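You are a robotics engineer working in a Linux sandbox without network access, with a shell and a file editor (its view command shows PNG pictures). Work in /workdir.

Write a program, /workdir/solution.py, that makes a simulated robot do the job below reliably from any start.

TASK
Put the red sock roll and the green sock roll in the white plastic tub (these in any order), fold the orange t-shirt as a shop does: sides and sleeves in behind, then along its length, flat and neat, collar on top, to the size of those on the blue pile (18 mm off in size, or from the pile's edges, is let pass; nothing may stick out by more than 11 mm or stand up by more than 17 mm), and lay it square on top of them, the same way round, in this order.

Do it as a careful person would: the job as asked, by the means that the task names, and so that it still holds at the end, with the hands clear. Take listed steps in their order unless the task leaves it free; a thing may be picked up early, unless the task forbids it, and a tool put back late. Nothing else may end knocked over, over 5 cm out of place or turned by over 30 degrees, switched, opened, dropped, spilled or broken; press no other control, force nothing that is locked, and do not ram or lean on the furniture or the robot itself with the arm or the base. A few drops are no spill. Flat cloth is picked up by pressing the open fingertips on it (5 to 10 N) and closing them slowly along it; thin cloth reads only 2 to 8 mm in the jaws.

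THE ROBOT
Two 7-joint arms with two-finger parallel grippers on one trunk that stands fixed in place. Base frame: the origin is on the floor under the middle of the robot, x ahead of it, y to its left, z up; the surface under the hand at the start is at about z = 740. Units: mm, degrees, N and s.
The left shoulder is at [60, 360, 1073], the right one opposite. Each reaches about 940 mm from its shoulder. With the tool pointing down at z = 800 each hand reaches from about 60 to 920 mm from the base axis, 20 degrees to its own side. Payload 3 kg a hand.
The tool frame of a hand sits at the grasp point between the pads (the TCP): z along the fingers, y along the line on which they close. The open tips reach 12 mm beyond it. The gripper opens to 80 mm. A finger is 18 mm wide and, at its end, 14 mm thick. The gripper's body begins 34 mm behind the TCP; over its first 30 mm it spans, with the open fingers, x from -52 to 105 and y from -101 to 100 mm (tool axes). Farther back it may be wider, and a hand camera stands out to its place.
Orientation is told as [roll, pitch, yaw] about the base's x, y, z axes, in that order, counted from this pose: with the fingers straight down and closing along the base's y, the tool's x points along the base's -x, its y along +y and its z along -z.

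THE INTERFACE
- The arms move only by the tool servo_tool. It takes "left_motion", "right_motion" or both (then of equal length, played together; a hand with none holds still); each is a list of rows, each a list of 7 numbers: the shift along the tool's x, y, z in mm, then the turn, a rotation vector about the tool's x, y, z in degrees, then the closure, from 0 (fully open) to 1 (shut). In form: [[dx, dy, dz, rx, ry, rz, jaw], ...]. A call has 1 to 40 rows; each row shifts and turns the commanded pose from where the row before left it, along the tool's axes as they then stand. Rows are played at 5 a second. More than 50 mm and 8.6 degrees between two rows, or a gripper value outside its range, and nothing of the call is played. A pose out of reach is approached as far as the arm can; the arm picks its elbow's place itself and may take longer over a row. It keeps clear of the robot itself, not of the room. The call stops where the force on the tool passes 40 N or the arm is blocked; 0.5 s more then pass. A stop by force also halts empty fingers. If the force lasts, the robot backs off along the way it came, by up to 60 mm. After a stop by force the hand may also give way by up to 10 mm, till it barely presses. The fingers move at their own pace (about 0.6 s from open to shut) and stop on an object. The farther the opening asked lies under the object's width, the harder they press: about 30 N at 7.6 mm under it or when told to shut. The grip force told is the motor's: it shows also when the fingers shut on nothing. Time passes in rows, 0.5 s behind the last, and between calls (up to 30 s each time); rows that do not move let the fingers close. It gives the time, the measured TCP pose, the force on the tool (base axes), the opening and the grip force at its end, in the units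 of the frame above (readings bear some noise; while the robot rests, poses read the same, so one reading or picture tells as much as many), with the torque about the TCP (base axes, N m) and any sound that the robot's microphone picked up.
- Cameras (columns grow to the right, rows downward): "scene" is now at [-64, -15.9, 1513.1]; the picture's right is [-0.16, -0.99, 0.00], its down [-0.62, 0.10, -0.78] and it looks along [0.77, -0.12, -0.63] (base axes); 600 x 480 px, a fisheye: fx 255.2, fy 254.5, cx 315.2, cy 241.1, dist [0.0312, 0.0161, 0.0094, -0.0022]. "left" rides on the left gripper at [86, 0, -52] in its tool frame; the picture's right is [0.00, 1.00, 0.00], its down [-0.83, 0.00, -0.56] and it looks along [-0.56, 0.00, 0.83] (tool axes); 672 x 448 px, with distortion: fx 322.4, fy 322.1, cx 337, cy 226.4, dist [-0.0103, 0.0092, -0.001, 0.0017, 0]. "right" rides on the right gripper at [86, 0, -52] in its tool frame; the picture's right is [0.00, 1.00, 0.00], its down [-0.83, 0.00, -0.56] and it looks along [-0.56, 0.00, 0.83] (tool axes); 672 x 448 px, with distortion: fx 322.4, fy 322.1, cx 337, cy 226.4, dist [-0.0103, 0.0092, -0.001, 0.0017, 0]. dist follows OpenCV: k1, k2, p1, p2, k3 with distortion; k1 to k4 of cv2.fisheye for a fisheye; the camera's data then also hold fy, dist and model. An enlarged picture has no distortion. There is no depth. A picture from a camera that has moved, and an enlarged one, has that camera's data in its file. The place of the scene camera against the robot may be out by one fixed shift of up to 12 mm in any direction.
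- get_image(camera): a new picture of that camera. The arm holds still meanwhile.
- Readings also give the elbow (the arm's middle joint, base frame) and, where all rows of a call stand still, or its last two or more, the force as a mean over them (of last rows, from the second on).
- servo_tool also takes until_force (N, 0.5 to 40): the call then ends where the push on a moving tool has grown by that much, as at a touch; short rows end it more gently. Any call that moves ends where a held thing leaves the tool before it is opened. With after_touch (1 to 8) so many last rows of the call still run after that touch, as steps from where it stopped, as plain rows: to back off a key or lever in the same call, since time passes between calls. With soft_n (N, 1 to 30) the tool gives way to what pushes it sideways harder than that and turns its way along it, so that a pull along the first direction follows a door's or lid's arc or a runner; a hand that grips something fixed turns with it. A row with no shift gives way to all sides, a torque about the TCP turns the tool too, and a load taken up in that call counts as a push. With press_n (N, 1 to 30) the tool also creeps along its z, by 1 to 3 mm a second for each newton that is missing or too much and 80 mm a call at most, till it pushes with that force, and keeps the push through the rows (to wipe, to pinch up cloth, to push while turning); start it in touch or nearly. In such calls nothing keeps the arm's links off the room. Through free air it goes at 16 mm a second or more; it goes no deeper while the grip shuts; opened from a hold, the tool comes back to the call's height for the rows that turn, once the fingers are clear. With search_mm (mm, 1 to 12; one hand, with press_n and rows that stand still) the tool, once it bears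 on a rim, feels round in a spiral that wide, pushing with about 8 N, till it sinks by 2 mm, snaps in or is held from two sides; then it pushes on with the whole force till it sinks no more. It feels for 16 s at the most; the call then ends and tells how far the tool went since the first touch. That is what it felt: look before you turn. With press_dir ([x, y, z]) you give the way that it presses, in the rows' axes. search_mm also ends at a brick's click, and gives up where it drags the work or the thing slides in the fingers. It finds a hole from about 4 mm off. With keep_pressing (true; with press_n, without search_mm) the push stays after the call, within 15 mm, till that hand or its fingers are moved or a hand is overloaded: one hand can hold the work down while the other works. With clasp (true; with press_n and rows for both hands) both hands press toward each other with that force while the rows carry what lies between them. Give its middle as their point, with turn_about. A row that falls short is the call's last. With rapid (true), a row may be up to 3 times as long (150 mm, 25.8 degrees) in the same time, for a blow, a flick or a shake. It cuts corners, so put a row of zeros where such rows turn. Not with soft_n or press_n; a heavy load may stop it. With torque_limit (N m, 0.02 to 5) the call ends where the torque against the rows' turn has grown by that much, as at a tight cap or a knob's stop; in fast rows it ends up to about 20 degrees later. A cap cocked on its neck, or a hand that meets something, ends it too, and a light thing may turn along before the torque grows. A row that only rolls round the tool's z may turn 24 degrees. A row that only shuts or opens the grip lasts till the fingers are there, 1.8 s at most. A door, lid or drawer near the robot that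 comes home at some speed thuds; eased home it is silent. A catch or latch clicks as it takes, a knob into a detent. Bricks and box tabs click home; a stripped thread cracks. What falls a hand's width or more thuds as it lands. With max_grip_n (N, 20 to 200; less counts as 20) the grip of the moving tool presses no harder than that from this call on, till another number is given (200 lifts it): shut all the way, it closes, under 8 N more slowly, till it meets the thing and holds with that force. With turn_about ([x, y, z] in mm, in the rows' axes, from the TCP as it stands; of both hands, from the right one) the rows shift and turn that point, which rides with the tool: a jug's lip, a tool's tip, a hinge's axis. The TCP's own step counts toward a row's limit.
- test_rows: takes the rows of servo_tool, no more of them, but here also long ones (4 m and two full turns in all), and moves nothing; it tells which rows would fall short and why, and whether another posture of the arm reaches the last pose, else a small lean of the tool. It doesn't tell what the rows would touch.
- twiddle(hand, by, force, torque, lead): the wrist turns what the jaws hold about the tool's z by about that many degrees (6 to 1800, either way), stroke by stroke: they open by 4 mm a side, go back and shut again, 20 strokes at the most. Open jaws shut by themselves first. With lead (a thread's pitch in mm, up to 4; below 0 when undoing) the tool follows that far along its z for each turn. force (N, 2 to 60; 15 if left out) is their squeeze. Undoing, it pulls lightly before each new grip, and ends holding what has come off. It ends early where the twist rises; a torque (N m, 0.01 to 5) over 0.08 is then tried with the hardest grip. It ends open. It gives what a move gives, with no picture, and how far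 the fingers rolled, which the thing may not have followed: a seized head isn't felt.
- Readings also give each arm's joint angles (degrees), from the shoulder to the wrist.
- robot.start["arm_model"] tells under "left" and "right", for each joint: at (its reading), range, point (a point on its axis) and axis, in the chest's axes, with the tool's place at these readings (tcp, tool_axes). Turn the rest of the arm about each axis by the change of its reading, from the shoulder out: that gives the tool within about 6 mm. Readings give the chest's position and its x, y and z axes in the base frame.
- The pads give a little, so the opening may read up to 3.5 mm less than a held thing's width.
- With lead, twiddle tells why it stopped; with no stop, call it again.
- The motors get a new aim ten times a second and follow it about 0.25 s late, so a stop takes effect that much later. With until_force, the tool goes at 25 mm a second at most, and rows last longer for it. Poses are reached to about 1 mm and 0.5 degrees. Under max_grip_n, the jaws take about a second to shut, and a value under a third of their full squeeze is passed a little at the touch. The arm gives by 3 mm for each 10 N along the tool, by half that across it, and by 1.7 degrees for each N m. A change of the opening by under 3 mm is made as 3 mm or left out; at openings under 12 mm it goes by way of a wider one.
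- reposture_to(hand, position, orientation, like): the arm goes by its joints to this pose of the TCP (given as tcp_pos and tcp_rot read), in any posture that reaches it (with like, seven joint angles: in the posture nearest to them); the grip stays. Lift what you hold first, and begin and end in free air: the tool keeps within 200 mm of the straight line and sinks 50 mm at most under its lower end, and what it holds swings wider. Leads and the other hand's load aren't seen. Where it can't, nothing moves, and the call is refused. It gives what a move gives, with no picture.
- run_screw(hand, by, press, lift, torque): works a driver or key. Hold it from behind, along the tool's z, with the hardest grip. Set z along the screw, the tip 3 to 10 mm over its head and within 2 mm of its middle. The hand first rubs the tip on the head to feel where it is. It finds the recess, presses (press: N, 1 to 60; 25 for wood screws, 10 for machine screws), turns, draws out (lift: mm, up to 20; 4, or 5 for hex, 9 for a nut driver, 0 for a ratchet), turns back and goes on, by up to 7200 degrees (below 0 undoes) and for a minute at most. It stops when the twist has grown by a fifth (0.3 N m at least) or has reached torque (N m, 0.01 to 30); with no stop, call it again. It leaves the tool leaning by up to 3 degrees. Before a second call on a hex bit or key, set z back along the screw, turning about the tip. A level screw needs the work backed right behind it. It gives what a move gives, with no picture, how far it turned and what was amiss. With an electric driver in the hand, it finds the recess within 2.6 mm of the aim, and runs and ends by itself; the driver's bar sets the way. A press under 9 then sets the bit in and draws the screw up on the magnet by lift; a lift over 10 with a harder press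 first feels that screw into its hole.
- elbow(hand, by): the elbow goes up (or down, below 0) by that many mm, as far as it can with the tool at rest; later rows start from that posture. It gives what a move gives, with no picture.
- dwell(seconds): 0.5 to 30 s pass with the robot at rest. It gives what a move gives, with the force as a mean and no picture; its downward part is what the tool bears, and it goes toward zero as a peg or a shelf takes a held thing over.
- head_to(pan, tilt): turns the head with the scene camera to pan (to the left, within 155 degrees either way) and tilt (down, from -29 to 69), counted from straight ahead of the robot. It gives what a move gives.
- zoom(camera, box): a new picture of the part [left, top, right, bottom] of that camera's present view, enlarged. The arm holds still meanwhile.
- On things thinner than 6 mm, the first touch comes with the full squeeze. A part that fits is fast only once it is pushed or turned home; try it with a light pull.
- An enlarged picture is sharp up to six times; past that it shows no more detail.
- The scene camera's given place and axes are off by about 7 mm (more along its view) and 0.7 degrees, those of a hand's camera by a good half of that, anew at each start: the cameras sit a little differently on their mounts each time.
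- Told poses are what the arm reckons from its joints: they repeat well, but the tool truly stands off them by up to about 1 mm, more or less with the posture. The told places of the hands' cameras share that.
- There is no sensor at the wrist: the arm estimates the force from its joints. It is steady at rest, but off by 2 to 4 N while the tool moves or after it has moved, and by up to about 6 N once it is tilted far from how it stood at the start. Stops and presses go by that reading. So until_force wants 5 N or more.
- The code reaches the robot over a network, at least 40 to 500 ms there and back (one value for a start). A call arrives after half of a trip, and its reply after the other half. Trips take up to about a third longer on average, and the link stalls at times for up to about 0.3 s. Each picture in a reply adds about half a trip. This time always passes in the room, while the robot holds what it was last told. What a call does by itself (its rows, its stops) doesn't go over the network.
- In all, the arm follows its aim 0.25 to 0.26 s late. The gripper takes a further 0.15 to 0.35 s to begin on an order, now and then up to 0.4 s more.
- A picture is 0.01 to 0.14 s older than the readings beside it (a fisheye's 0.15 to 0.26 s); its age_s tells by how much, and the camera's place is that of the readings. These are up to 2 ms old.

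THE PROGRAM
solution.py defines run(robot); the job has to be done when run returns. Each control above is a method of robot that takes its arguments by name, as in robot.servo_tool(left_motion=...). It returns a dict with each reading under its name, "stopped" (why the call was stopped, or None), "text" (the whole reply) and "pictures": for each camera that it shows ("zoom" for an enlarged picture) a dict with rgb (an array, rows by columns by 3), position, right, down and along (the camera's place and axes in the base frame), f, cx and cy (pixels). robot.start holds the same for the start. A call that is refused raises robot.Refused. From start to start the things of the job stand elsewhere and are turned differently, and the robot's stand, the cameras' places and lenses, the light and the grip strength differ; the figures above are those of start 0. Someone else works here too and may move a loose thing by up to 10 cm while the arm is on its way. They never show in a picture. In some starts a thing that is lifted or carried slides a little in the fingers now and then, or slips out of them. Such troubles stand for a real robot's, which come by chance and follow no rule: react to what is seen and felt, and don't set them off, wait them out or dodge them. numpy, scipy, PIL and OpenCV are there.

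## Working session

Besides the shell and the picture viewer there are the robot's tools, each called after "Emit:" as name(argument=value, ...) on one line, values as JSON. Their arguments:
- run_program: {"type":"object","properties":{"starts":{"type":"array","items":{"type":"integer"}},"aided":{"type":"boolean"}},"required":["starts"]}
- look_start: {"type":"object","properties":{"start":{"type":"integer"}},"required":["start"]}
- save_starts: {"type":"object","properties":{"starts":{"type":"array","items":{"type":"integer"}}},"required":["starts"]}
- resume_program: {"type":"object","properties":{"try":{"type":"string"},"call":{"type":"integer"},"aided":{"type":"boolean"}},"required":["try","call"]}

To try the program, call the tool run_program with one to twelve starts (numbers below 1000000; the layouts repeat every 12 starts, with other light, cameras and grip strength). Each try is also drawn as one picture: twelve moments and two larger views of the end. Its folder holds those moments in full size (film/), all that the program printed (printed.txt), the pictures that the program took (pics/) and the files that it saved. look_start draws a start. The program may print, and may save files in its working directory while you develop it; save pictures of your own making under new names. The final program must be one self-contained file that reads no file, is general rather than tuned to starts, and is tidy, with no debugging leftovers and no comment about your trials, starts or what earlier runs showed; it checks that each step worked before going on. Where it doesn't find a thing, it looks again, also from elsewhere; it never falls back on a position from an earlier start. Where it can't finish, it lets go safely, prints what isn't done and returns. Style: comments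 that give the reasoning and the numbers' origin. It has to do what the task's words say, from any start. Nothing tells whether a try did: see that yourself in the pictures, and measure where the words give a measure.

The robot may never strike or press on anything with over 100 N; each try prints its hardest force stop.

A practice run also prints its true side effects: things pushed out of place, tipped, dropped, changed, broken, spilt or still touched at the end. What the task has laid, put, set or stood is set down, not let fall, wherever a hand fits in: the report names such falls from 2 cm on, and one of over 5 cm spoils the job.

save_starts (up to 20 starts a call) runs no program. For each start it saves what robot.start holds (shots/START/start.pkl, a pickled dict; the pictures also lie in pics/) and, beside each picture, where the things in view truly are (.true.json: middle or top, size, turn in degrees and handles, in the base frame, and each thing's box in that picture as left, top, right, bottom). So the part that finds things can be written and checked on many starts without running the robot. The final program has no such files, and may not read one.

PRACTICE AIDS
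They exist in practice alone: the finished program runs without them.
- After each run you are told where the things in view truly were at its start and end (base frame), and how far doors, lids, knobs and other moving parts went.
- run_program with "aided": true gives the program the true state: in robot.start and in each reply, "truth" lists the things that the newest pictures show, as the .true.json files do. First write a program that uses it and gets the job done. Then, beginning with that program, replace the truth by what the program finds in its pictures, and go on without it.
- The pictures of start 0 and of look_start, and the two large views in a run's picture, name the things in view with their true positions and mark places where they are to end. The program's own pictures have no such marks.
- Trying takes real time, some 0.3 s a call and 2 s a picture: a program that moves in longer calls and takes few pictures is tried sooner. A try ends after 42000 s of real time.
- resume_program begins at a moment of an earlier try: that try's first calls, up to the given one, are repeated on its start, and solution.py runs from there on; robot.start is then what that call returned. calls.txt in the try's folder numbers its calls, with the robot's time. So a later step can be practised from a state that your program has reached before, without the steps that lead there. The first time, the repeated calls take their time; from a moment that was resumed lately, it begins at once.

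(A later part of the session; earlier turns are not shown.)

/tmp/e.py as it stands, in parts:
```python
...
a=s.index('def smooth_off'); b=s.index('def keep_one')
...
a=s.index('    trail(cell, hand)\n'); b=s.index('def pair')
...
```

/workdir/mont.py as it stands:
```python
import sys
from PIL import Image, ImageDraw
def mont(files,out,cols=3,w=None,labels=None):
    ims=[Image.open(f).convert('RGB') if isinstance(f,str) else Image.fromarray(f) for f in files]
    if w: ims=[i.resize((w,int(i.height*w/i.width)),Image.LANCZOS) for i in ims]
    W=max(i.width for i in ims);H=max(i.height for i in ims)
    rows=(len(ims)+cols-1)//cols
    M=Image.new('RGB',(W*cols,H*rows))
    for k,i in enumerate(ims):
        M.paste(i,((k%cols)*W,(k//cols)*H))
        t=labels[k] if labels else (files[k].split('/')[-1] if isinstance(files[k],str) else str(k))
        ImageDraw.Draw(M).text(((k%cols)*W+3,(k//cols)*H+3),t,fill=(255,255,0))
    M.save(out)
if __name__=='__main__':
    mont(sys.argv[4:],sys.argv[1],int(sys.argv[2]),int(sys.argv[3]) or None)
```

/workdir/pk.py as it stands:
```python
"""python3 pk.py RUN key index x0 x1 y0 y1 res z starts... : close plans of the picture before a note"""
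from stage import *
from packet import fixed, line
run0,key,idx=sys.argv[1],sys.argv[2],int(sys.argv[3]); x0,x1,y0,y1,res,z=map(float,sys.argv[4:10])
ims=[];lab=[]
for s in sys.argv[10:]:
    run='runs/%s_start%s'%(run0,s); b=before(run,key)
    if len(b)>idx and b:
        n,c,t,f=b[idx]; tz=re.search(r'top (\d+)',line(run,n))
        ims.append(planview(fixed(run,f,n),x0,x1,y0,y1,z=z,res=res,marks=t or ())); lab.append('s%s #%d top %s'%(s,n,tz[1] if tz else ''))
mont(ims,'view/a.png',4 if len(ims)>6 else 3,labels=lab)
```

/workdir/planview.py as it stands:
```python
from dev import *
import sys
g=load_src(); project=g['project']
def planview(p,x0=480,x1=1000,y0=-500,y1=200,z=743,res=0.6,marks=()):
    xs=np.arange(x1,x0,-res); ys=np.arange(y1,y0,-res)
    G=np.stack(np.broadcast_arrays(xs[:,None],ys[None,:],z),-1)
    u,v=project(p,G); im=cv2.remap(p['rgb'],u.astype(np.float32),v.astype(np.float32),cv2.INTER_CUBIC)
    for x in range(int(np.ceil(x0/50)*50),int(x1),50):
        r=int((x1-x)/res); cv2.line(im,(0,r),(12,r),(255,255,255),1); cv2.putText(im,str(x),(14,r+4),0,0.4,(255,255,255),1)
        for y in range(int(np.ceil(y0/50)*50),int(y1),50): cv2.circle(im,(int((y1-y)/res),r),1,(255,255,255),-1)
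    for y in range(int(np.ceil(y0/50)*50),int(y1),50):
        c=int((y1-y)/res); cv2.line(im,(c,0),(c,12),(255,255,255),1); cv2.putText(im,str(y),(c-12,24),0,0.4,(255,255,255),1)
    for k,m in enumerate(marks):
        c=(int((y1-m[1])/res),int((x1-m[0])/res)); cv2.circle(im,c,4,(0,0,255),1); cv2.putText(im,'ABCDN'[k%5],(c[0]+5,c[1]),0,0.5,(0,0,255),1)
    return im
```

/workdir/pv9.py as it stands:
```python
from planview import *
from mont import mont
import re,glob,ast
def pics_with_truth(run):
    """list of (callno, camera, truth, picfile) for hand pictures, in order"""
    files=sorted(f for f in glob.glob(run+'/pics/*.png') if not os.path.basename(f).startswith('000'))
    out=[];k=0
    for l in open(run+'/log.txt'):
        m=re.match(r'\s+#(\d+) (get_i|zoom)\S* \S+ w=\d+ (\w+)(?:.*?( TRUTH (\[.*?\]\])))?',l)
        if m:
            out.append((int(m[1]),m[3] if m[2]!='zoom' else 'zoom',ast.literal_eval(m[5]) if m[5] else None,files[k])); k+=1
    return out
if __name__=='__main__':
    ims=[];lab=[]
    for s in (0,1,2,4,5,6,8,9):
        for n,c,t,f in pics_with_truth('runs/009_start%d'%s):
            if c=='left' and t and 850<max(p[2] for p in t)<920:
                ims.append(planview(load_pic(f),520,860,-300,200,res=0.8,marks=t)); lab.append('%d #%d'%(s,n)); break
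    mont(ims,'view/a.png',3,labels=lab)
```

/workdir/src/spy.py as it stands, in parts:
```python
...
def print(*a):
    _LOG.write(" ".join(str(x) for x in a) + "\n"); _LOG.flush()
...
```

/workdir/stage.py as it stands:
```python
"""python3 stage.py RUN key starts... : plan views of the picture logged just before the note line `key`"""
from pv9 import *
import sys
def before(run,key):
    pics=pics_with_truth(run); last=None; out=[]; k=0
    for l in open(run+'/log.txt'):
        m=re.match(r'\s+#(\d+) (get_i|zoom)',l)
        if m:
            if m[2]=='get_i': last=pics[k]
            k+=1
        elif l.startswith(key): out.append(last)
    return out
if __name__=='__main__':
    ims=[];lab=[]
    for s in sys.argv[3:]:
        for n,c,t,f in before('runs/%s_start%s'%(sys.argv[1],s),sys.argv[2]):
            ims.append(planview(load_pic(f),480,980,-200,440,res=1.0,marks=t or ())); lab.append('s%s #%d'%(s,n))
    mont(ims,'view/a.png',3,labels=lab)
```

```bash
cd /workdir && for s in 0 10; do echo == $s; sed -n '17,60p' runs/018_start$s/log.txt | sed -E 's/ e\[[^]]*\]//g; s/ BLUE.*//' | cut -c1-150; done
```

```text
== 0
  #16 get_i t=33.1(+0.0) w=91 right
  #17 servo t=36.0(+2.9) w=97 3r  R[ 668 -329 1114][  0 -14   0] w80.1 F[ 0  0 -1] 
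  #18 get_i t=36.0(+0.0) w=98 right
  #19 servo t=38.5(+2.5) w=102 3r  R[ 670 -331 1116][0 6 0] w80.1 F[-2  0  0] 
  #20 get_i t=38.5(+0.0) w=104 right
  #21 servo t=42.1(+3.6) w=112 13r  R[ 615 -141  877][  0  12 101] w80.1 F[ 0 -3 -2] 
  #22 get_i t=42.1(+0.0) w=113 right
  #23 servo t=44.1(+2.0) w=118 2r  R[ 621 -183  815][  0  26 100] w75.9 F[ 2 -3 -1] 
  #24 servo t=46.8(+2.7) w=126 5r until_force R[ 622 -182  766][  0  26 101] w75.9 F[ 0 -1  0] 
  #25 servo t=48.2(+1.4) w=129 1r  R[ 622 -183  766][  0  26 100] w0.0 F[ 0 -2 -2] 
  #26 servo t=49.7(+1.5) w=134 4r  R[ 621 -184  865][  0  26 101] w0.0 F[-1  0  0] 
  #27 servo t=53.4(+3.7) w=143 11r  R[ 815 -324 1062][   0   25 -177] w80.1 F[-1  0 -1] 
  #28 get_i t=53.4(+0.0) w=144 right
  #29 servo t=59.2(+5.8) w=155 23r  R[ 671 -193 1116][ 0  6 -1] w80.1 F[-1 -2 -2] 
  #30 get_i t=59.2(+0.0) w=157 right
  #31 servo t=62.1(+2.9) w=164 9r  R[ 720 -106  876][ 0 12 71] w80.1 F[ 1 -2  1] 
  #32 get_i t=62.1(+0.0) w=166 right
  #33 servo t=64.0(+1.9) w=171 2r  R[ 706 -146  816][ 0 26 70] w75.9 F[ 1 -1  0] 
  #34 servo t=66.1(+2.1) w=176 5r until_force R[ 708 -145  792][ 0 26 70] w75.9 F[-1 -1  1] stopped in row 4 (right hand): the force on the tool chang
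  #35 servo t=67.4(+1.3) w=180 3r  R[ 707 -146  865][ 0 26 70] w75.9 F[ 0 -3  0] 
  #36 servo t=71.0(+3.6) w=187 14r  R[ 815 -324 1061][   0   25 -177] w78.9 F[-1  0  0] 
  #37 get_i t=71.0(+0.0) w=189 right
  #38 servo t=76.8(+5.8) w=202 23r  R[ 671 -156 1115][0 6 0] w78.9 F[ 0 -2 -1] 
  #39 get_i t=76.8(+0.0) w=204 right
  #40 servo t=80.4(+3.6) w=211 9r  R[ 720 -107  878][ 0 12 71] w78.9 F[ 1 -1  1] 
  #41 get_i t=80.4(+0.0) w=212 right
  #42 servo t=82.3(+1.9) w=218 2r  R[ 708 -145  815][ 0 26 70] w75.9 F[ 0 -2  2] 
  #43 servo t=84.6(+2.3) w=225 5r until_force R[ 708 -144  790][ 0 26 70] w75.9 F[ 2 -2  1] stopped in row 4 (right hand): the force on the tool chang
  #44 servo t=86.6(+2.0) w=232 3r  R[ 708 -144  865][ 0 26 70] w75.9 F[ 1 -2 -1] 
  #45 servo t=90.1(+3.5) w=241 14r  R[ 816 -325 1062][   0   25 -177] w78.9 F[ 1 -1  0] 
  #46 get_i t=90.1(+0.0) w=243 right
  #47 servo t=95.9(+5.8) w=255 23r  R[ 672 -156 1114][0 6 0] w78.9 F[-1 -3 -1] 
  #48 get_i t=95.9(+0.0) w=257 right
  #49 servo t=98.8(+2.9) w=264 9r  R[ 721 -106  878][ 0 12 71] w78.9 F[ 0 -2  0] 
  #50 get_i t=98.8(+0.0) w=266 right
  #51 servo t=100.8(+2.0) w=272 2r  R[ 707 -145  815][ 0 26 70] w75.9 F[ 2 -2  1] 
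  #52 servo t=103.0(+2.2) w=280 5r until_force R[ 707 -145  790][ 0 26 70] w75.9 F[ 0 -2  2] stopped in row 4 (right hand): the force on the tool chan
  #53 servo t=104.3(+1.3) w=286 3r  R[ 707 -145  865][ 0 26 70] w75.9 F[ 0 -1 -1] 
  #54 servo t=107.8(+3.5) w=296 14r  R[ 816 -324 1062][   0   25 -177] w78.9 F[-2 -1 -1] 
  #55 get_i t=107.8(+0.0) w=298 right
  #56 servo t=113.6(+5.8) w=314 23r  R[ 673 -156 1116][ 0  6 -1] w78.9 F[-1 -1  0] 
  #57 get_i t=113.6(+0.0) w=317 right
  #58 servo t=116.5(+2.9) w=324 9r  R[ 720 -107  876][ 0 12 70] w78.9 F[-1 -1  1] 
  #59 get_i t=116.5(+0.0) w=325 right
== 10
  #16 get_i t=31.0(+0.0) w=88 right
  #17 servo t=33.6(+2.6) w=91 3r  R[ 667 -331 1115][  0 -14   0] w80.0 F[0 0 1] 
  #18 get_i t=33.6(+0.0) w=93 right
  #19 servo t=35.5(+1.9) w=97 3r  R[ 671 -329 1115][0 6 0] w80.0 F[0 0 2] 
  #20 get_i t=35.5(+0.0) w=99 right
  #21 servo t=38.7(+3.2) w=105 9r  R[674 -91 877][ 0 12 68] w80.0 F[ 0 -1  1] 
  #22 get_i t=38.7(+0.0) w=107 right
  #23 servo t=40.9(+2.2) w=113 2r  R[ 658 -127  816][ 0 26 68] w76.0 F[ 1  0 -1] 
  #24 servo t=43.7(+2.8) w=120 5r until_force R[ 658 -129  766][ 0 26 68] w76.0 F[2 1 0] 
  #25 servo t=45.4(+1.7) w=127 1r  R[ 658 -129  766][ 0 26 68] w28.5 F[ 1 -2  0] 
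  #26 servo t=47.0(+1.6) w=134 4r  R[ 658 -128  866][ 0 26 68] w28.1 F[ 0 -1 -1] 
  #27 servo t=50.8(+3.8) w=149 15r  R[ 784 -265 1060][   0   25 -173] w28.1 F[ 0  0 -1] 
  #28 get_i t=50.8(+0.0) w=151 right
  #29 servo t=53.8(+3.0) w=161 8r  R[ 886 -212  819][  0  26 179] w28.1 F[ 0 -1  0] 
  #30 servo t=56.5(+2.7) w=171 6r until_force R[ 887 -213  771][  0  26 178] w28.1 F[0 1 1] 
  #31 servo t=57.7(+1.2) w=176 1r  R[ 887 -214  772][  0  26 178] w60.1 F[0 0 3] 
  #32 servo t=59.3(+1.6) w=180 4r  R[ 887 -214  865][  0  26 178] w60.1 F[ 1  0 -1] 
  #33 servo t=61.8(+2.5) w=185 5r  R[ 786 -265 1061][   0   25 -173] w80.0 F[1 1 0] 
  #34 get_i t=61.8(+0.0) w=187 right
  #35 servo t=68.6(+6.8) w=203 23r  R[ 671 -331 1116][0 6 0] w80.0 F[ 2 -1  0] 
  #36 get_i t=68.6(+0.0) w=205 right
  #37 servo t=72.0(+3.4) w=213 10r  R[786 -80 876][-3 10 75] w80.0 F[0 0 0] 
  #38 get_i t=72.0(+0.0) w=215 right
  #39 servo t=74.2(+2.2) w=222 2r  R[ 776 -118  815][-5 22 74] w76.0 F[ 1  0 -2] 
  #40 servo t=76.9(+2.7) w=230 5r until_force R[ 776 -118  766][-6 22 74] w76.0 F[ 3  0 -1] 
  #41 servo t=78.6(+1.7) w=234 1r  R[ 776 -118  765][-6 22 74] w0.0 F[ 4 -2  0] 
  #42 servo t=80.2(+1.6) w=238 4r  R[ 776 -119  867][-6 22 74] w0.0 F[ 2  0 -1] 
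  #43 servo t=83.9(+3.7) w=247 14r  R[ 784 -263 1061][   0   25 -172] w80.0 F[1 0 0] 
  #44 get_i t=83.9(+0.0) w=249 right
  #45 servo t=90.0(+6.1) w=268 23r  R[ 671 -130 1115][0 6 0] w80.0 F[0 0 1] 
  #46 get_i t=90.0(+0.0) w=271 right
  #47 servo t=93.8(+3.8) w=282 12r  R[833 -15 877][-19  -5  73] w80.0 F[ 1  0 -1] 
  #48 get_i t=93.8(+0.0) w=284 right
  #49 servo t=96.1(+2.3) w=290 2r  R[821 -52 816][-20   8  70] w76.0 F[0 0 0] 
  #50 servo t=98.9(+2.8) w=300 6r until_force R[820 -53 774][-22   7  70] w76.0 F[0 0 2] stopped in row 6 (right hand): the force on the tool changed 
  #51 servo t=100.5(+1.6) w=305 4r  R[819 -53 866][-23   7  70] w76.0 F[ 4  0 -2] 
  #52 servo t=104.1(+3.6) w=316 14r  R[ 785 -263 1061][   0   25 -172] w79.2 F[0 0 1] 
  #53 get_i t=104.1(+0.0) w=319 right
  #54 servo t=110.1(+6.0) w=335 23r  R[ 672  -63 1114][0 6 0] w79.2 F[ 0 -1  0] 
  #55 get_i t=110.1(+0.0) w=337 right
  #56 servo t=113.8(+3.7) w=346 11r  R[834 -16 877][-18  -5  71] w79.2 F[2 1 1] 
  #57 get_i t=113.8(+0.0) w=348 right
  #58 servo t=116.0(+2.2) w=353 2r  R[822 -52 817][-21   7  69] w76.0 F[ 2  0 -2] 
  #59 servo t=118.9(+2.9) w=366 6r until_force R[821 -53 773][-22   6  69] w76.0 F[ 1  0 -1] stopped in row 6 (right hand): the force on the tool chan
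```

```bash
cd /workdir && python3 - <<'EOF'
from pv9 import *
ims=[];lab=[]
for run,ns in (('runs/018_start0',(22,32,41)),('runs/018_start10',(38,48,57))):
    for n,c,t,f in pics_with_truth(run):
        if n in ns: ims.append(np.array(Image.open(f).convert('RGB'))); lab.append('%s #%d'%(run[-8:],n))
mont(ims,'view/a.png',3,labels=lab)
EOF
cat layouts.py | head -30
```

```text
import json, numpy as np
key={'red sock roll':'red','green sock roll':'green','tub':'tub','basket':'basket','pile':'blue'}
L={}
for s in range(12):
    T=[]
    for cam in ('scene','left','right'): T+=json.load(open(f'/workdir/shots/{s}/pics/000_{cam}.true.json'))['things']
    L[s]={}
    for n,k in key.items():
        t=sorted([t for t in T if k in t['name']],key=lambda t:-t.get('centre',t.get('top'))[2])
        if t: L[s][n]=(*t[0].get('centre',t[0].get('top'))[:2],t[0]['yaw'])
    if s==0: T0=T
if __name__=='__main__':
    for t in T0[:8]: print(json.dumps(t)[:500])
    for s in L: print(s,' '.join('%s %s'%(n[:3],np.round(v).astype(int).tolist()) for n,v in L[s].items()))
```

View /workdir/view/a.png

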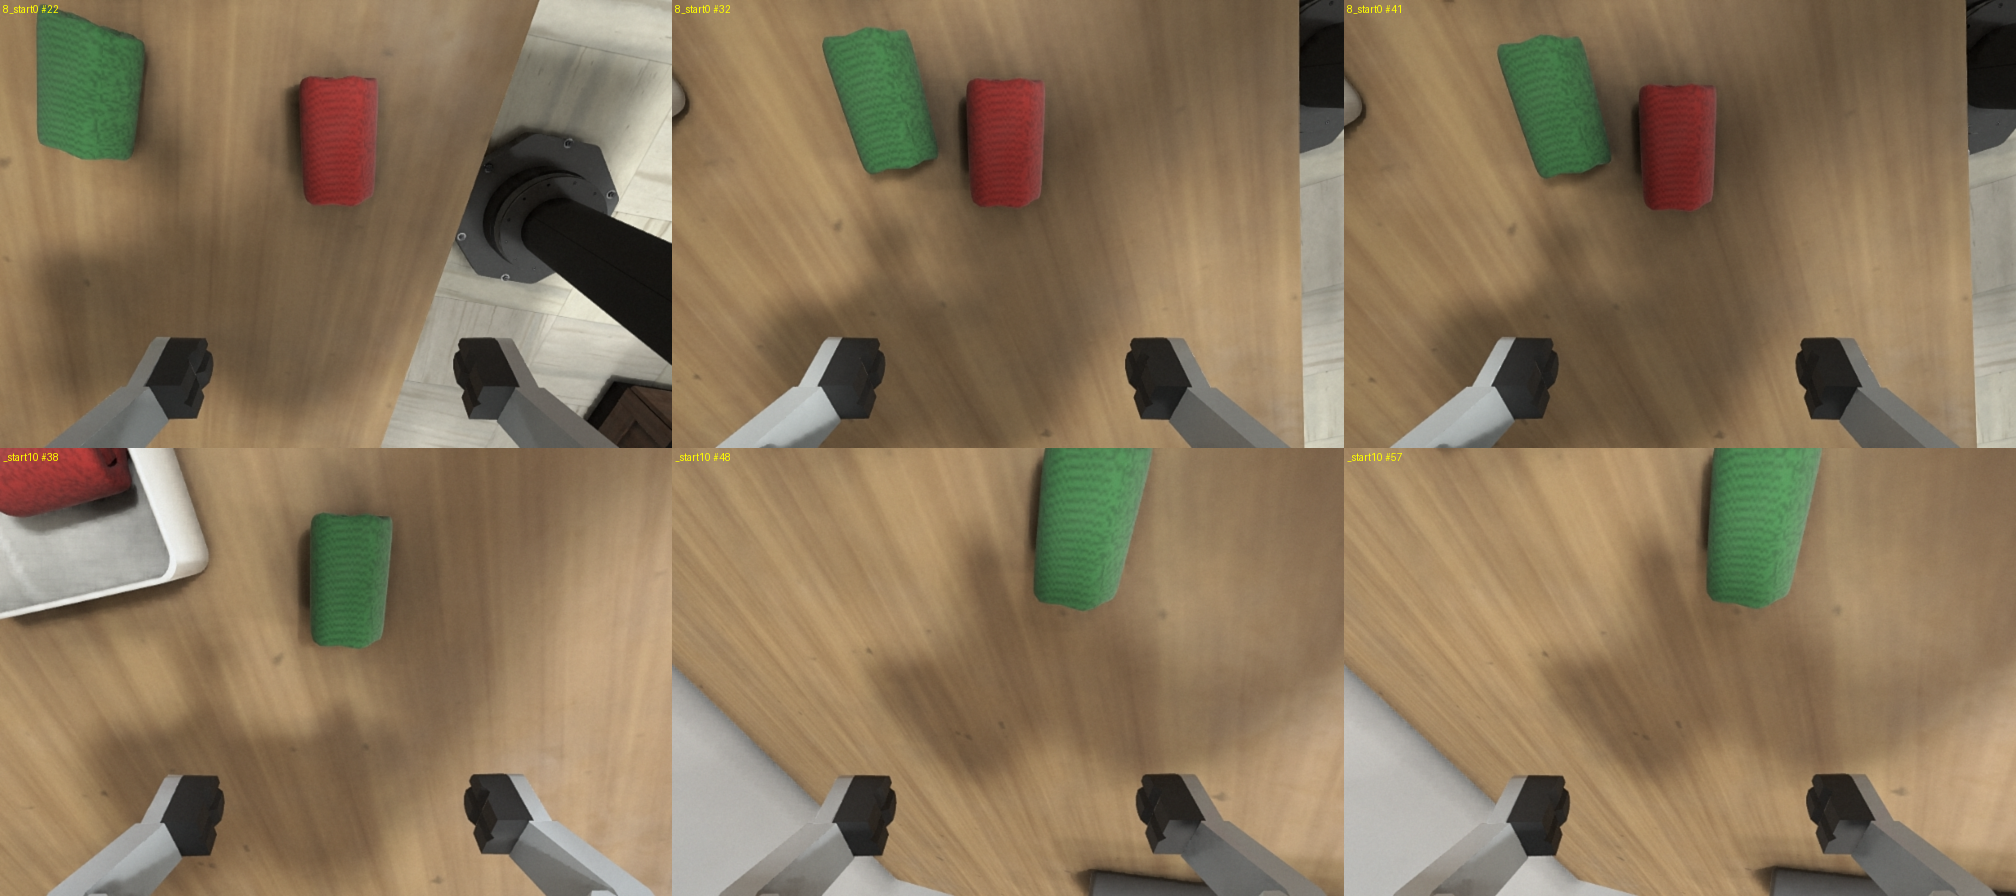

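```bash
cd /workdir && python3 pk.py 018 spread 0 480 960 -180 480 1.4 743 1 2 3 4 5 6 7 8 9 11 && cp view/a.png view/b.png && python3 pk.py 018 "far fold" 0 480 960 -180 480 1.4 743 2 3 4 5 6 7 8 9 11 && python3 -c "
from PIL import Image
a,b=Image.open('view/b.png'),Image.open('view/a.png'); W=Image.new('RGB',(a.width,a.height+b.height)); W.paste(a,(0,0)); W.paste(b,(0,a.height)); W.save('view/a.png'); print(W.size)"
```

```text
(1888, 2058)
```

View /workdir/view/a.png

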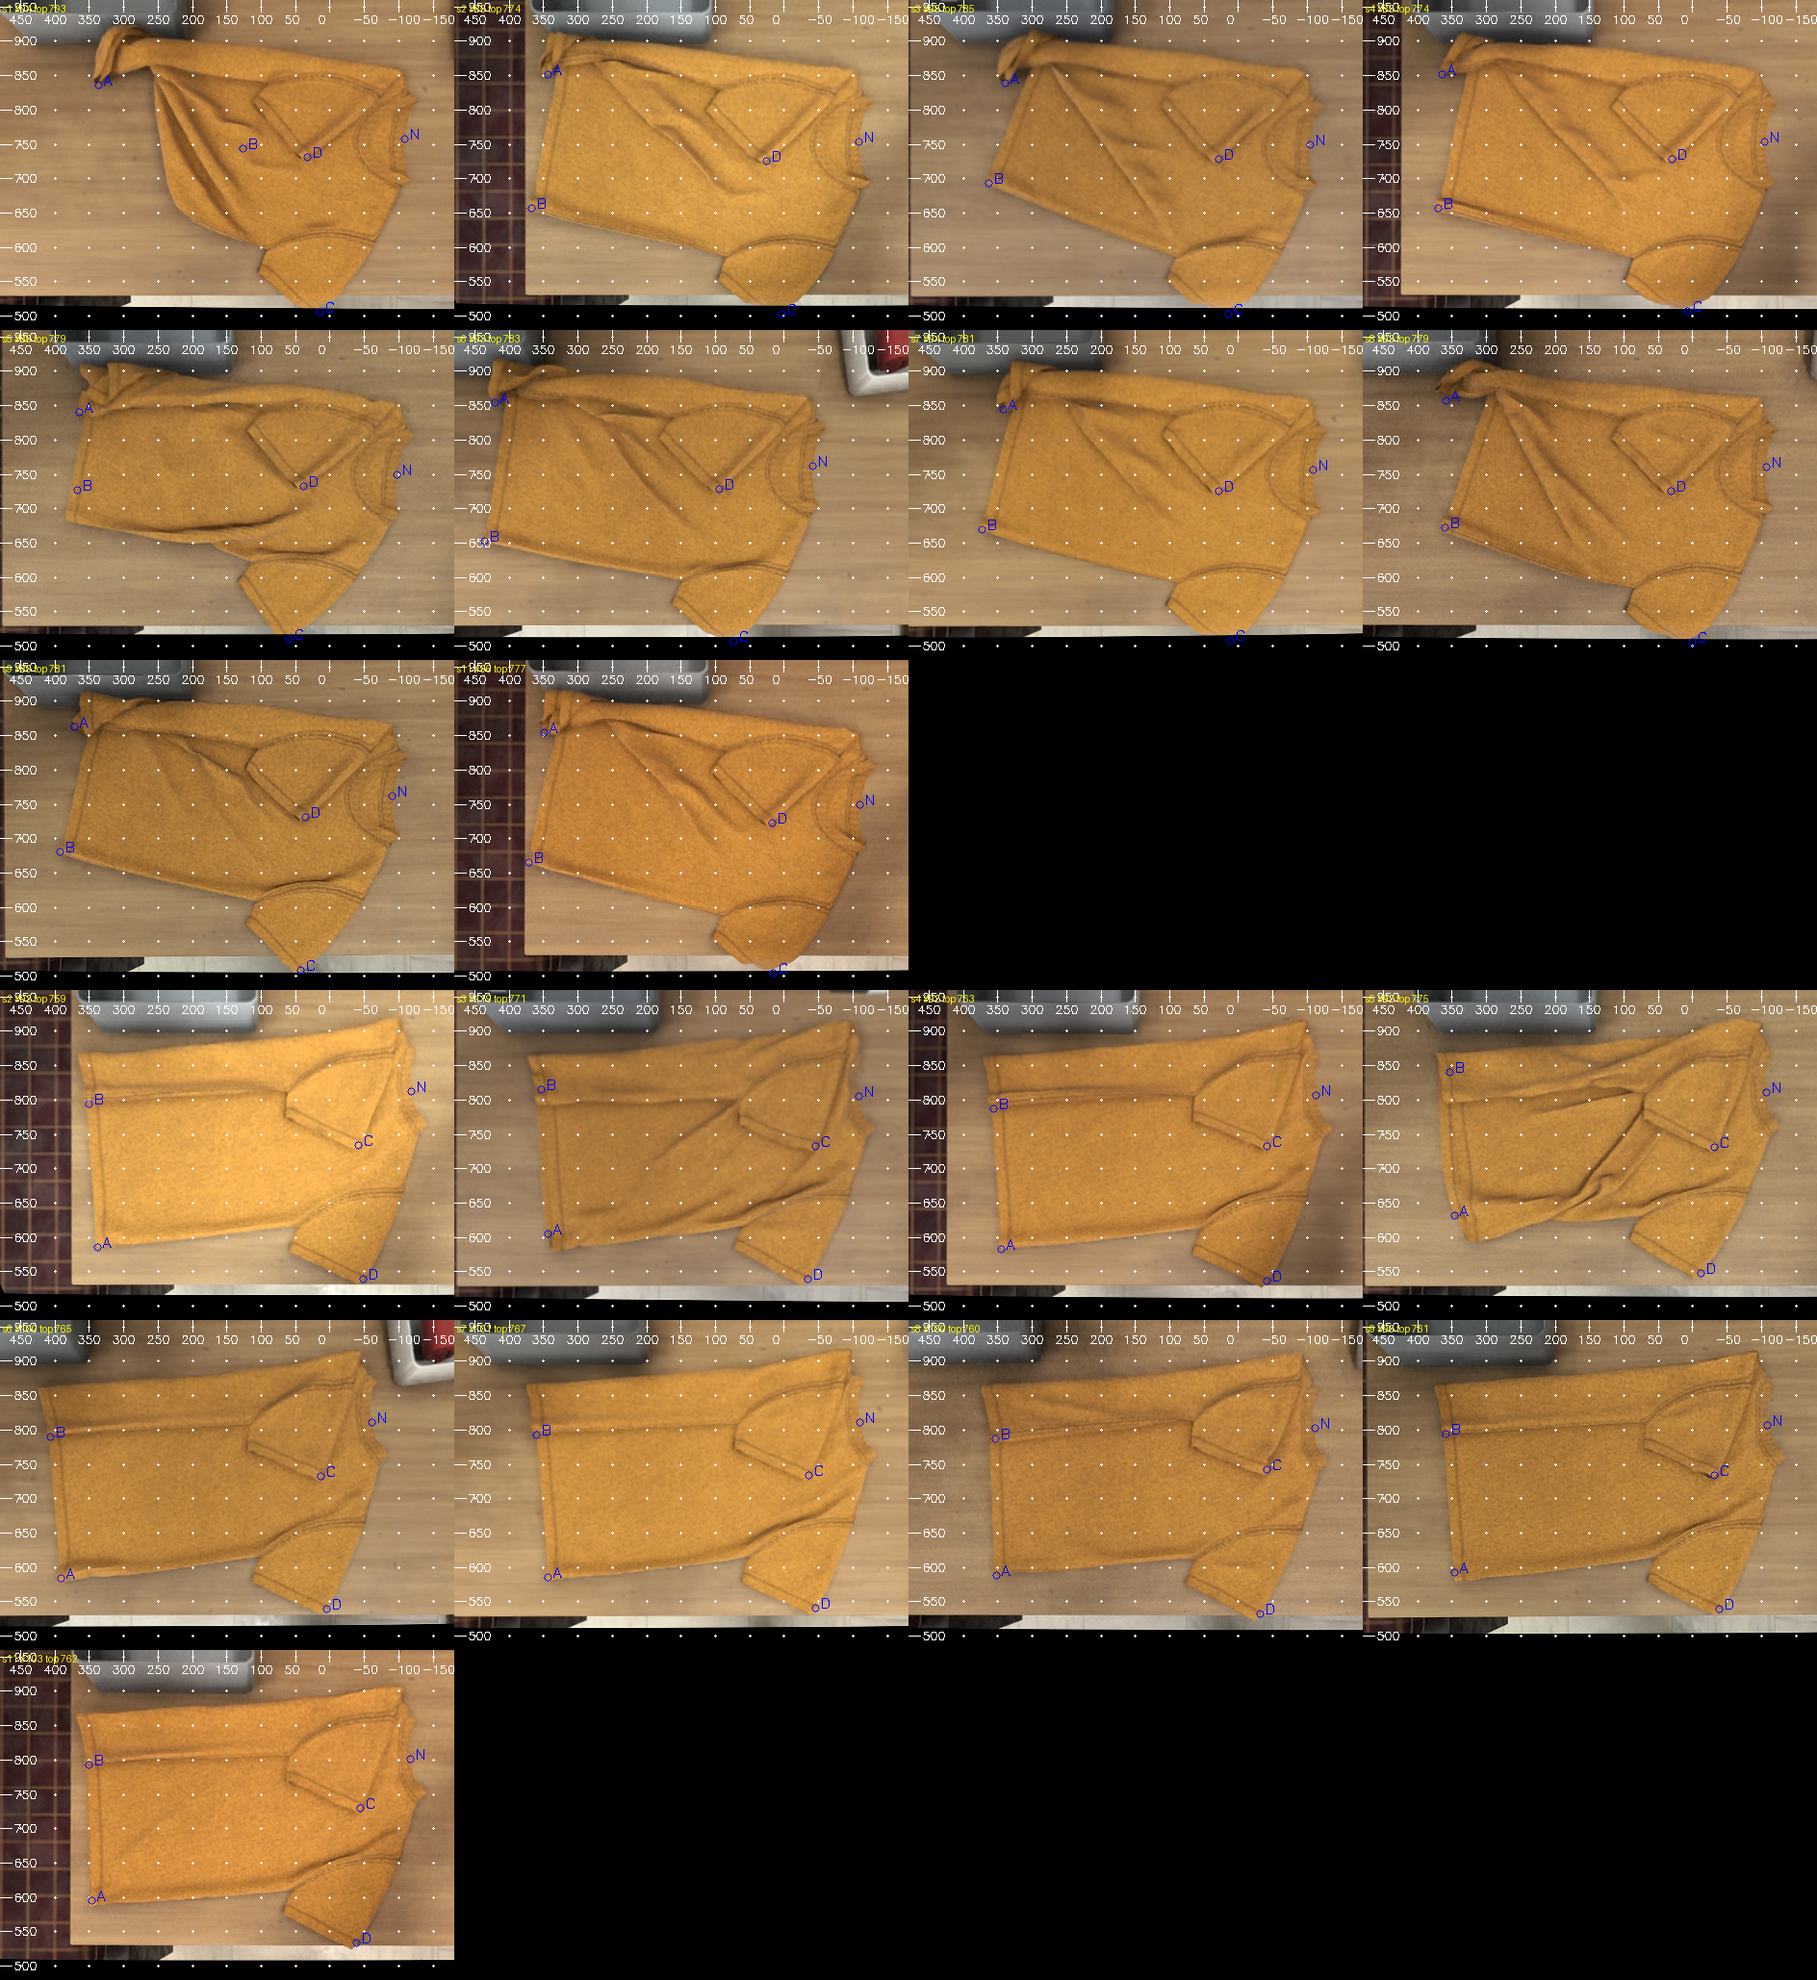

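```bash
cd /workdir && grep -h "repos" runs/*/log.txt | head -12 | cut -c1-260; cat src/x12.py; cat kin.py | head -40; python3 layouts.py | tail -12
```

```text
  #116 repos t=293.0(+3.3) w=3268 left [ 672  112 1113][ 0 11  0] e[ 265  290 1317] q[17 27  6 73  1 90 22] 
  #117 repos t=294.2(+1.2) w=3274 right [ 673 -260 1116][ 0 10  0] e[ 237 -339 1347] q[ 4 18  6 86  0 86 10] 
  #162 repos t=351.8(+3.1) w=3109 left [ 674  111 1115][ 0 10  0] e[ 267  290 1316] q[16 27  6 72  1 90 22] 
  #163 repos t=354.2(+2.4) w=3121 right [ 672 -260 1115][ 0 10  0] e[ 236 -337 1347] q[ 6 18  3 86  1 86  9] 
  #165 repos t=362.8(+2.7) w=3159 left [756 264 927][  0   0 180] e[ 344  510 1133] q[ -43   78   86   84  -78   87 -140] 
  #166 repos t=364.3(+1.5) w=3166 right [555   5 925][  0 -20   0] e[ 185 -239 1350] q[ 50  18 -14 124 -20  24  55] 
  #121 repos t=315.3(+2.2) w=3637 left [756 225 928][  0   0 180] e[ 356  487 1128] q[ -38   79   87   81  -79   89 -137] 
  #122 repos t=317.2(+1.9) w=3641 right [553 -34 928][  0 -20   0] e[ 178 -260 1360] q[ 48  14 -14 129 -21  22  52] 
  #112 repos t=281.1(+1.5) w=2735 left [ 672  108 1114][ 0 10  0] e[ 263  290 1319] q[16 27  7 74  0 89 23] 
  #113 repos t=282.4(+1.3) w=2741 right [ 672 -261 1116][ 1 10  0] e[ 234 -338 1349] q[ 5 18  4 86  1 86  9] 
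  #115 repos t=290.9(+3.3) w=2784 left [756 224 927][  0   0 180] e[ 356  487 1126] q[ -38   80   87   81  -79   89 -137] 
  #116 repos t=292.4(+1.5) w=2790 right [555 -35 926][  0 -20   0] e[ 180 -258 1359] q[ 48  14 -15 129 -21  22  53] 

import itertools, re
def which(robot):
    return min(STARTS, key=lambda n: np.linalg.norm(np.array(STARTS[n]) - np.r_[robot.start["left_tcp_pos"], robot.start["right_tcp_pos"]]))

def run(robot):
    cell = Cell(robot); arms = cell.arms
    n = which(robot); far = HANDS[n % 2]; near = OTHER[far]; s = SIDE[far]
    for y in ((-132, -97, -30), (120, 240, 332))[n // 2]:
        cell.travel(**{h: cell.parked(h) for h in HANDS})
        arms.raise_elbows()
        cell.travel(**{far: pose((720, s * (y + 130)), TABLE + 150, -180 * s, 30), near: pose((578, s * (y - 150)), TABLE + 150, 0, 30, (15, 0))})
        arms.raise_elbows()
        for fr, more, nr, tilt in itertools.product((0, -20, -40), (0, 8), (0, 15), (12, 20, 28)):
            if y > 100 and fr == -40: fr = 20
            for t in range(41):
                f = pose((750, s * y), TABLE + 20, s * (fr - 180), 30, (t + more) * heading(s * fr))
                if wrist_distance(far, changed(f, lean=t * heading(s * fr))) <= WRIST_REACH: break
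            def nearp(x, dy=0): return reachable(near, changed(pose((x, s * (y - dy)), TABLE + 60, s * nr, 30, tilt * heading(s * nr)))) - (0, 0, 40, 0, 0, 0, 0)
            rows = {far + "_motion": arms._rows(far, [f, f, f]), near + "_motion": arms._rows(near, [nearp(545, 120), nearp(545), nearp(645)])}
            try: r = robot._r.test_rows(**rows); text = r["text"]
            except robot.Refused as e: text = "REFUSED %s" % e
            print("P", far, y, fr, t + more, nr, tilt, "|", " ".join(l for l in text.split("\n") if not l.startswith(("time", "left_", "right_", "chest", "head", "truth"))))
"""offline arm model for choosing poses"""
import pickle, numpy as np
from scipy.spatial.transform import Rotation as Rot
M = pickle.load(open('/workdir/shots/0/start.pkl','rb'))['arm_model']
DOWN = np.diag([-1.0, 1.0, -1.0])
def att(r=0,p=0,y=0): return Rot.from_euler('xyz',[r,p,y],degrees=True).as_matrix()@DOWN
def rod(a,t):
    K=np.array([[0,-a[2],a[1]],[a[2],0,-a[0]],[-a[1],a[0],0]]);return np.eye(3)+np.sin(t)*K+(1-np.cos(t))*K@K
def fk(h,q):
    m=M[h];R=np.eye(3);t=np.array([0,0,1073.]);P=[];A=[]
    for i in range(7):
        a=np.array(m['axis'][i]);a/=np.linalg.norm(a);p=np.array(m['point'][i])
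        P.append(R@p+t);A.append(R@a)
        S=rod(a,np.radians(q[i]-m['at'][i]));t=t+R@(p-S@p);R=R@S
    return R@np.array(m['tcp'])+t,R@np.array(m['tool_axes']).T,np.array(P),np.array(A)
def ik(h,p,R,q=None,it=60):
    m=M[h];q=np.array(m['at'] if q is None else q,float);lo,hi=np.array(m['range']).T
    home=np.array([0,10,0,115,0,65,q[6]])
    for k in range(it):
        x,S,P,A=fk(h,q);e=np.r_[(p-x)/300,Rot.from_matrix(R@S.T).as_rotvec()]
        J=np.vstack([np.cross(A,x-P).T/300,A.T]);Ji=J.T@np.linalg.inv(J@J.T+1e-3*np.eye(6))
        n=np.linalg.norm(e);e=e*min(1,0.4/(n+1e-9))
        d=np.degrees(Ji@e)
        if k<it-15: d+=(np.eye(7)-Ji@J)@(0.1*(home-q)*np.array([.2,0,1,0,.3,0,0])+np.maximum(0,lo+20-q)*.5-np.maximum(0,q-hi+20)*.5)
        q=np.clip(q+d,lo,hi)
    x,S,P,A=fk(h,q)
    return q,np.linalg.norm(p-x),np.degrees(np.linalg.norm(Rot.from_matrix(R@S.T).as_rotvec())),P
def show(h,p,rpy,q=None):
    R=att(*rpy) if len(np.shape(rpy))==1 else rpy
    q,e,a,P=ik(h,np.array(p,float),R,q)
    print(h,p,rpy if len(np.shape(rpy))==1 else '','q',np.round(q).astype(int),'err %.0f %.0f'%(e,a),'elbow',np.round(P[3]),'wrist',np.round(P[4]),'d %.0f'%np.linalg.norm(P[4]-P[0]))
    return q
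0 red [627, -194, -79] gre [760, -197, -99] tub [941, -318, -84] bas [733, 370, -99] pil [698, -389, -75]
1 red [669, -173, -75] gre [767, -191, -98] tub [917, -275, -90] bas [739, 326, -94] pil [685, -374, -83]
2 red [624, -332, -104] gre [750, -349, -94] tub [936, -455, -86] bas [708, 198, -88] pil [683, -526, -97]
3 red [621, -221, -62] gre [744, -229, -93] tub [927, -335, -83] bas [708, 292, -90] pil [693, -427, -89]
4 red [613, -292, -109] gre [747, -297, -94] tub [947, -403, -96] bas [721, 269, -101] pil [678, -482, -95]
5 red [625, -230, -109] gre [771, -240, -78] tub [920, -368, -102] bas [734, 263, -98] pil [683, -414, -87]
6 red [637, -39, -91] gre [760, -32, -113] tub [935, -177, -83] bas [713, 466, -93] pil [699, -215, -89]
7 red [656, -175, -72] gre [746, -181, -96] tub [940, -283, -90] bas [734, 317, -96] pil [698, -394, -82]
8 red [635, -121, -111] gre [737, -150, -106] tub [943, -264, -96] bas [735, 398, -87] pil [699, -315, -89]
9 red [640, -228, -105] gre [754, -268, -98] tub [937, -328, -93] bas [720, 309, -85] pil [698, -431, -88]
10 red [655, -141, -112] gre [777, -132, -106] tub [909, -249, -92] bas [719, 414, -81]
11 red [615, -332, -116] gre [757, -322, -107] tub [941, -440, -83] bas [720, 227, -94] pil [681, -510, -89]
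```

```bash
cd /workdir && cat pv9.py planview.py dev.py mont.py | head -90
```

```text
from planview import *
from mont import mont
import re,glob,ast
def pics_with_truth(run):
    """list of (callno, camera, truth, picfile) for hand pictures, in order"""
    files=sorted(f for f in glob.glob(run+'/pics/*.png') if not os.path.basename(f).startswith('000'))
    out=[];k=0
    for l in open(run+'/log.txt'):
        m=re.match(r'\s+#(\d+) (get_i|zoom)\S* \S+ w=\d+ (\w+)(?:.*?( TRUTH (\[.*?\]\])))?',l)
        if m:
            out.append((int(m[1]),m[3] if m[2]!='zoom' else 'zoom',ast.literal_eval(m[5]) if m[5] else None,files[k])); k+=1
    return out
if __name__=='__main__':
    ims=[];lab=[]
    for s in (0,1,2,4,5,6,8,9):
        for n,c,t,f in pics_with_truth('runs/009_start%d'%s):
            if c=='left' and t and 850<max(p[2] for p in t)<920:
                ims.append(planview(load_pic(f),520,860,-300,200,res=0.8,marks=t)); lab.append('%d #%d'%(s,n)); break
    mont(ims,'view/a.png',3,labels=lab)
from dev import *
import sys
g=load_src(); project=g['project']
def planview(p,x0=480,x1=1000,y0=-500,y1=200,z=743,res=0.6,marks=()):
    xs=np.arange(x1,x0,-res); ys=np.arange(y1,y0,-res)
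    G=np.stack(np.broadcast_arrays(xs[:,None],ys[None,:],z),-1)
    u,v=project(p,G); im=cv2.remap(p['rgb'],u.astype(np.float32),v.astype(np.float32),cv2.INTER_CUBIC)
    for x in range(int(np.ceil(x0/50)*50),int(x1),50):
        r=int((x1-x)/res); cv2.line(im,(0,r),(12,r),(255,255,255),1); cv2.putText(im,str(x),(14,r+4),0,0.4,(255,255,255),1)
        for y in range(int(np.ceil(y0/50)*50),int(y1),50): cv2.circle(im,(int((y1-y)/res),r),1,(255,255,255),-1)
    for y in range(int(np.ceil(y0/50)*50),int(y1),50):
        c=int((y1-y)/res); cv2.line(im,(c,0),(c,12),(255,255,255),1); cv2.putText(im,str(y),(c-12,24),0,0.4,(255,255,255),1)
    for k,m in enumerate(marks):
        c=(int((y1-m[1])/res),int((x1-m[0])/res)); cv2.circle(im,c,4,(0,0,255),1); cv2.putText(im,'ABCDN'[k%5],(c[0]+5,c[1]),0,0.5,(0,0,255),1)
    return im
import json, glob, os, pickle, numpy as np, cv2
from PIL import Image
def load_src(*names):
    g={}
    fs=sorted(glob.glob('/workdir/src/[a-y]_*.py'))
    exec(compile(''.join(open(f).read() for f in fs),'sol','exec'),g)
    return g
def load_pic(path):
    path=path.replace('.png','').replace('.json','')
    p=json.load(open(path+'.json'))
    for k in ('position','right','down','along'): p[k]=np.array(p[k],float)
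    p['rgb']=np.array(Image.open(path+'.png').convert('RGB'))
    return p
import sys
from PIL import Image, ImageDraw
def mont(files,out,cols=3,w=None,labels=None):
    ims=[Image.open(f).convert('RGB') if isinstance(f,str) else Image.fromarray(f) for f in files]
    if w: ims=[i.resize((w,int(i.height*w/i.width)),Image.LANCZOS) for i in ims]
    W=max(i.width for i in ims);H=max(i.height for i in ims)
    rows=(len(ims)+cols-1)//cols
    M=Image.new('RGB',(W*cols,H*rows))
    for k,i in enumerate(ims):
        M.paste(i,((k%cols)*W,(k//cols)*H))
        t=labels[k] if labels else (files[k].split('/')[-1] if isinstance(files[k],str) else str(k))
        ImageDraw.Draw(M).text(((k%cols)*W+3,(k//cols)*H+3),t,fill=(255,255,0))
    M.save(out)
if __name__=='__main__':
    mont(sys.argv[4:],sys.argv[1],int(sys.argv[2]),int(sys.argv[3]) or None)
```

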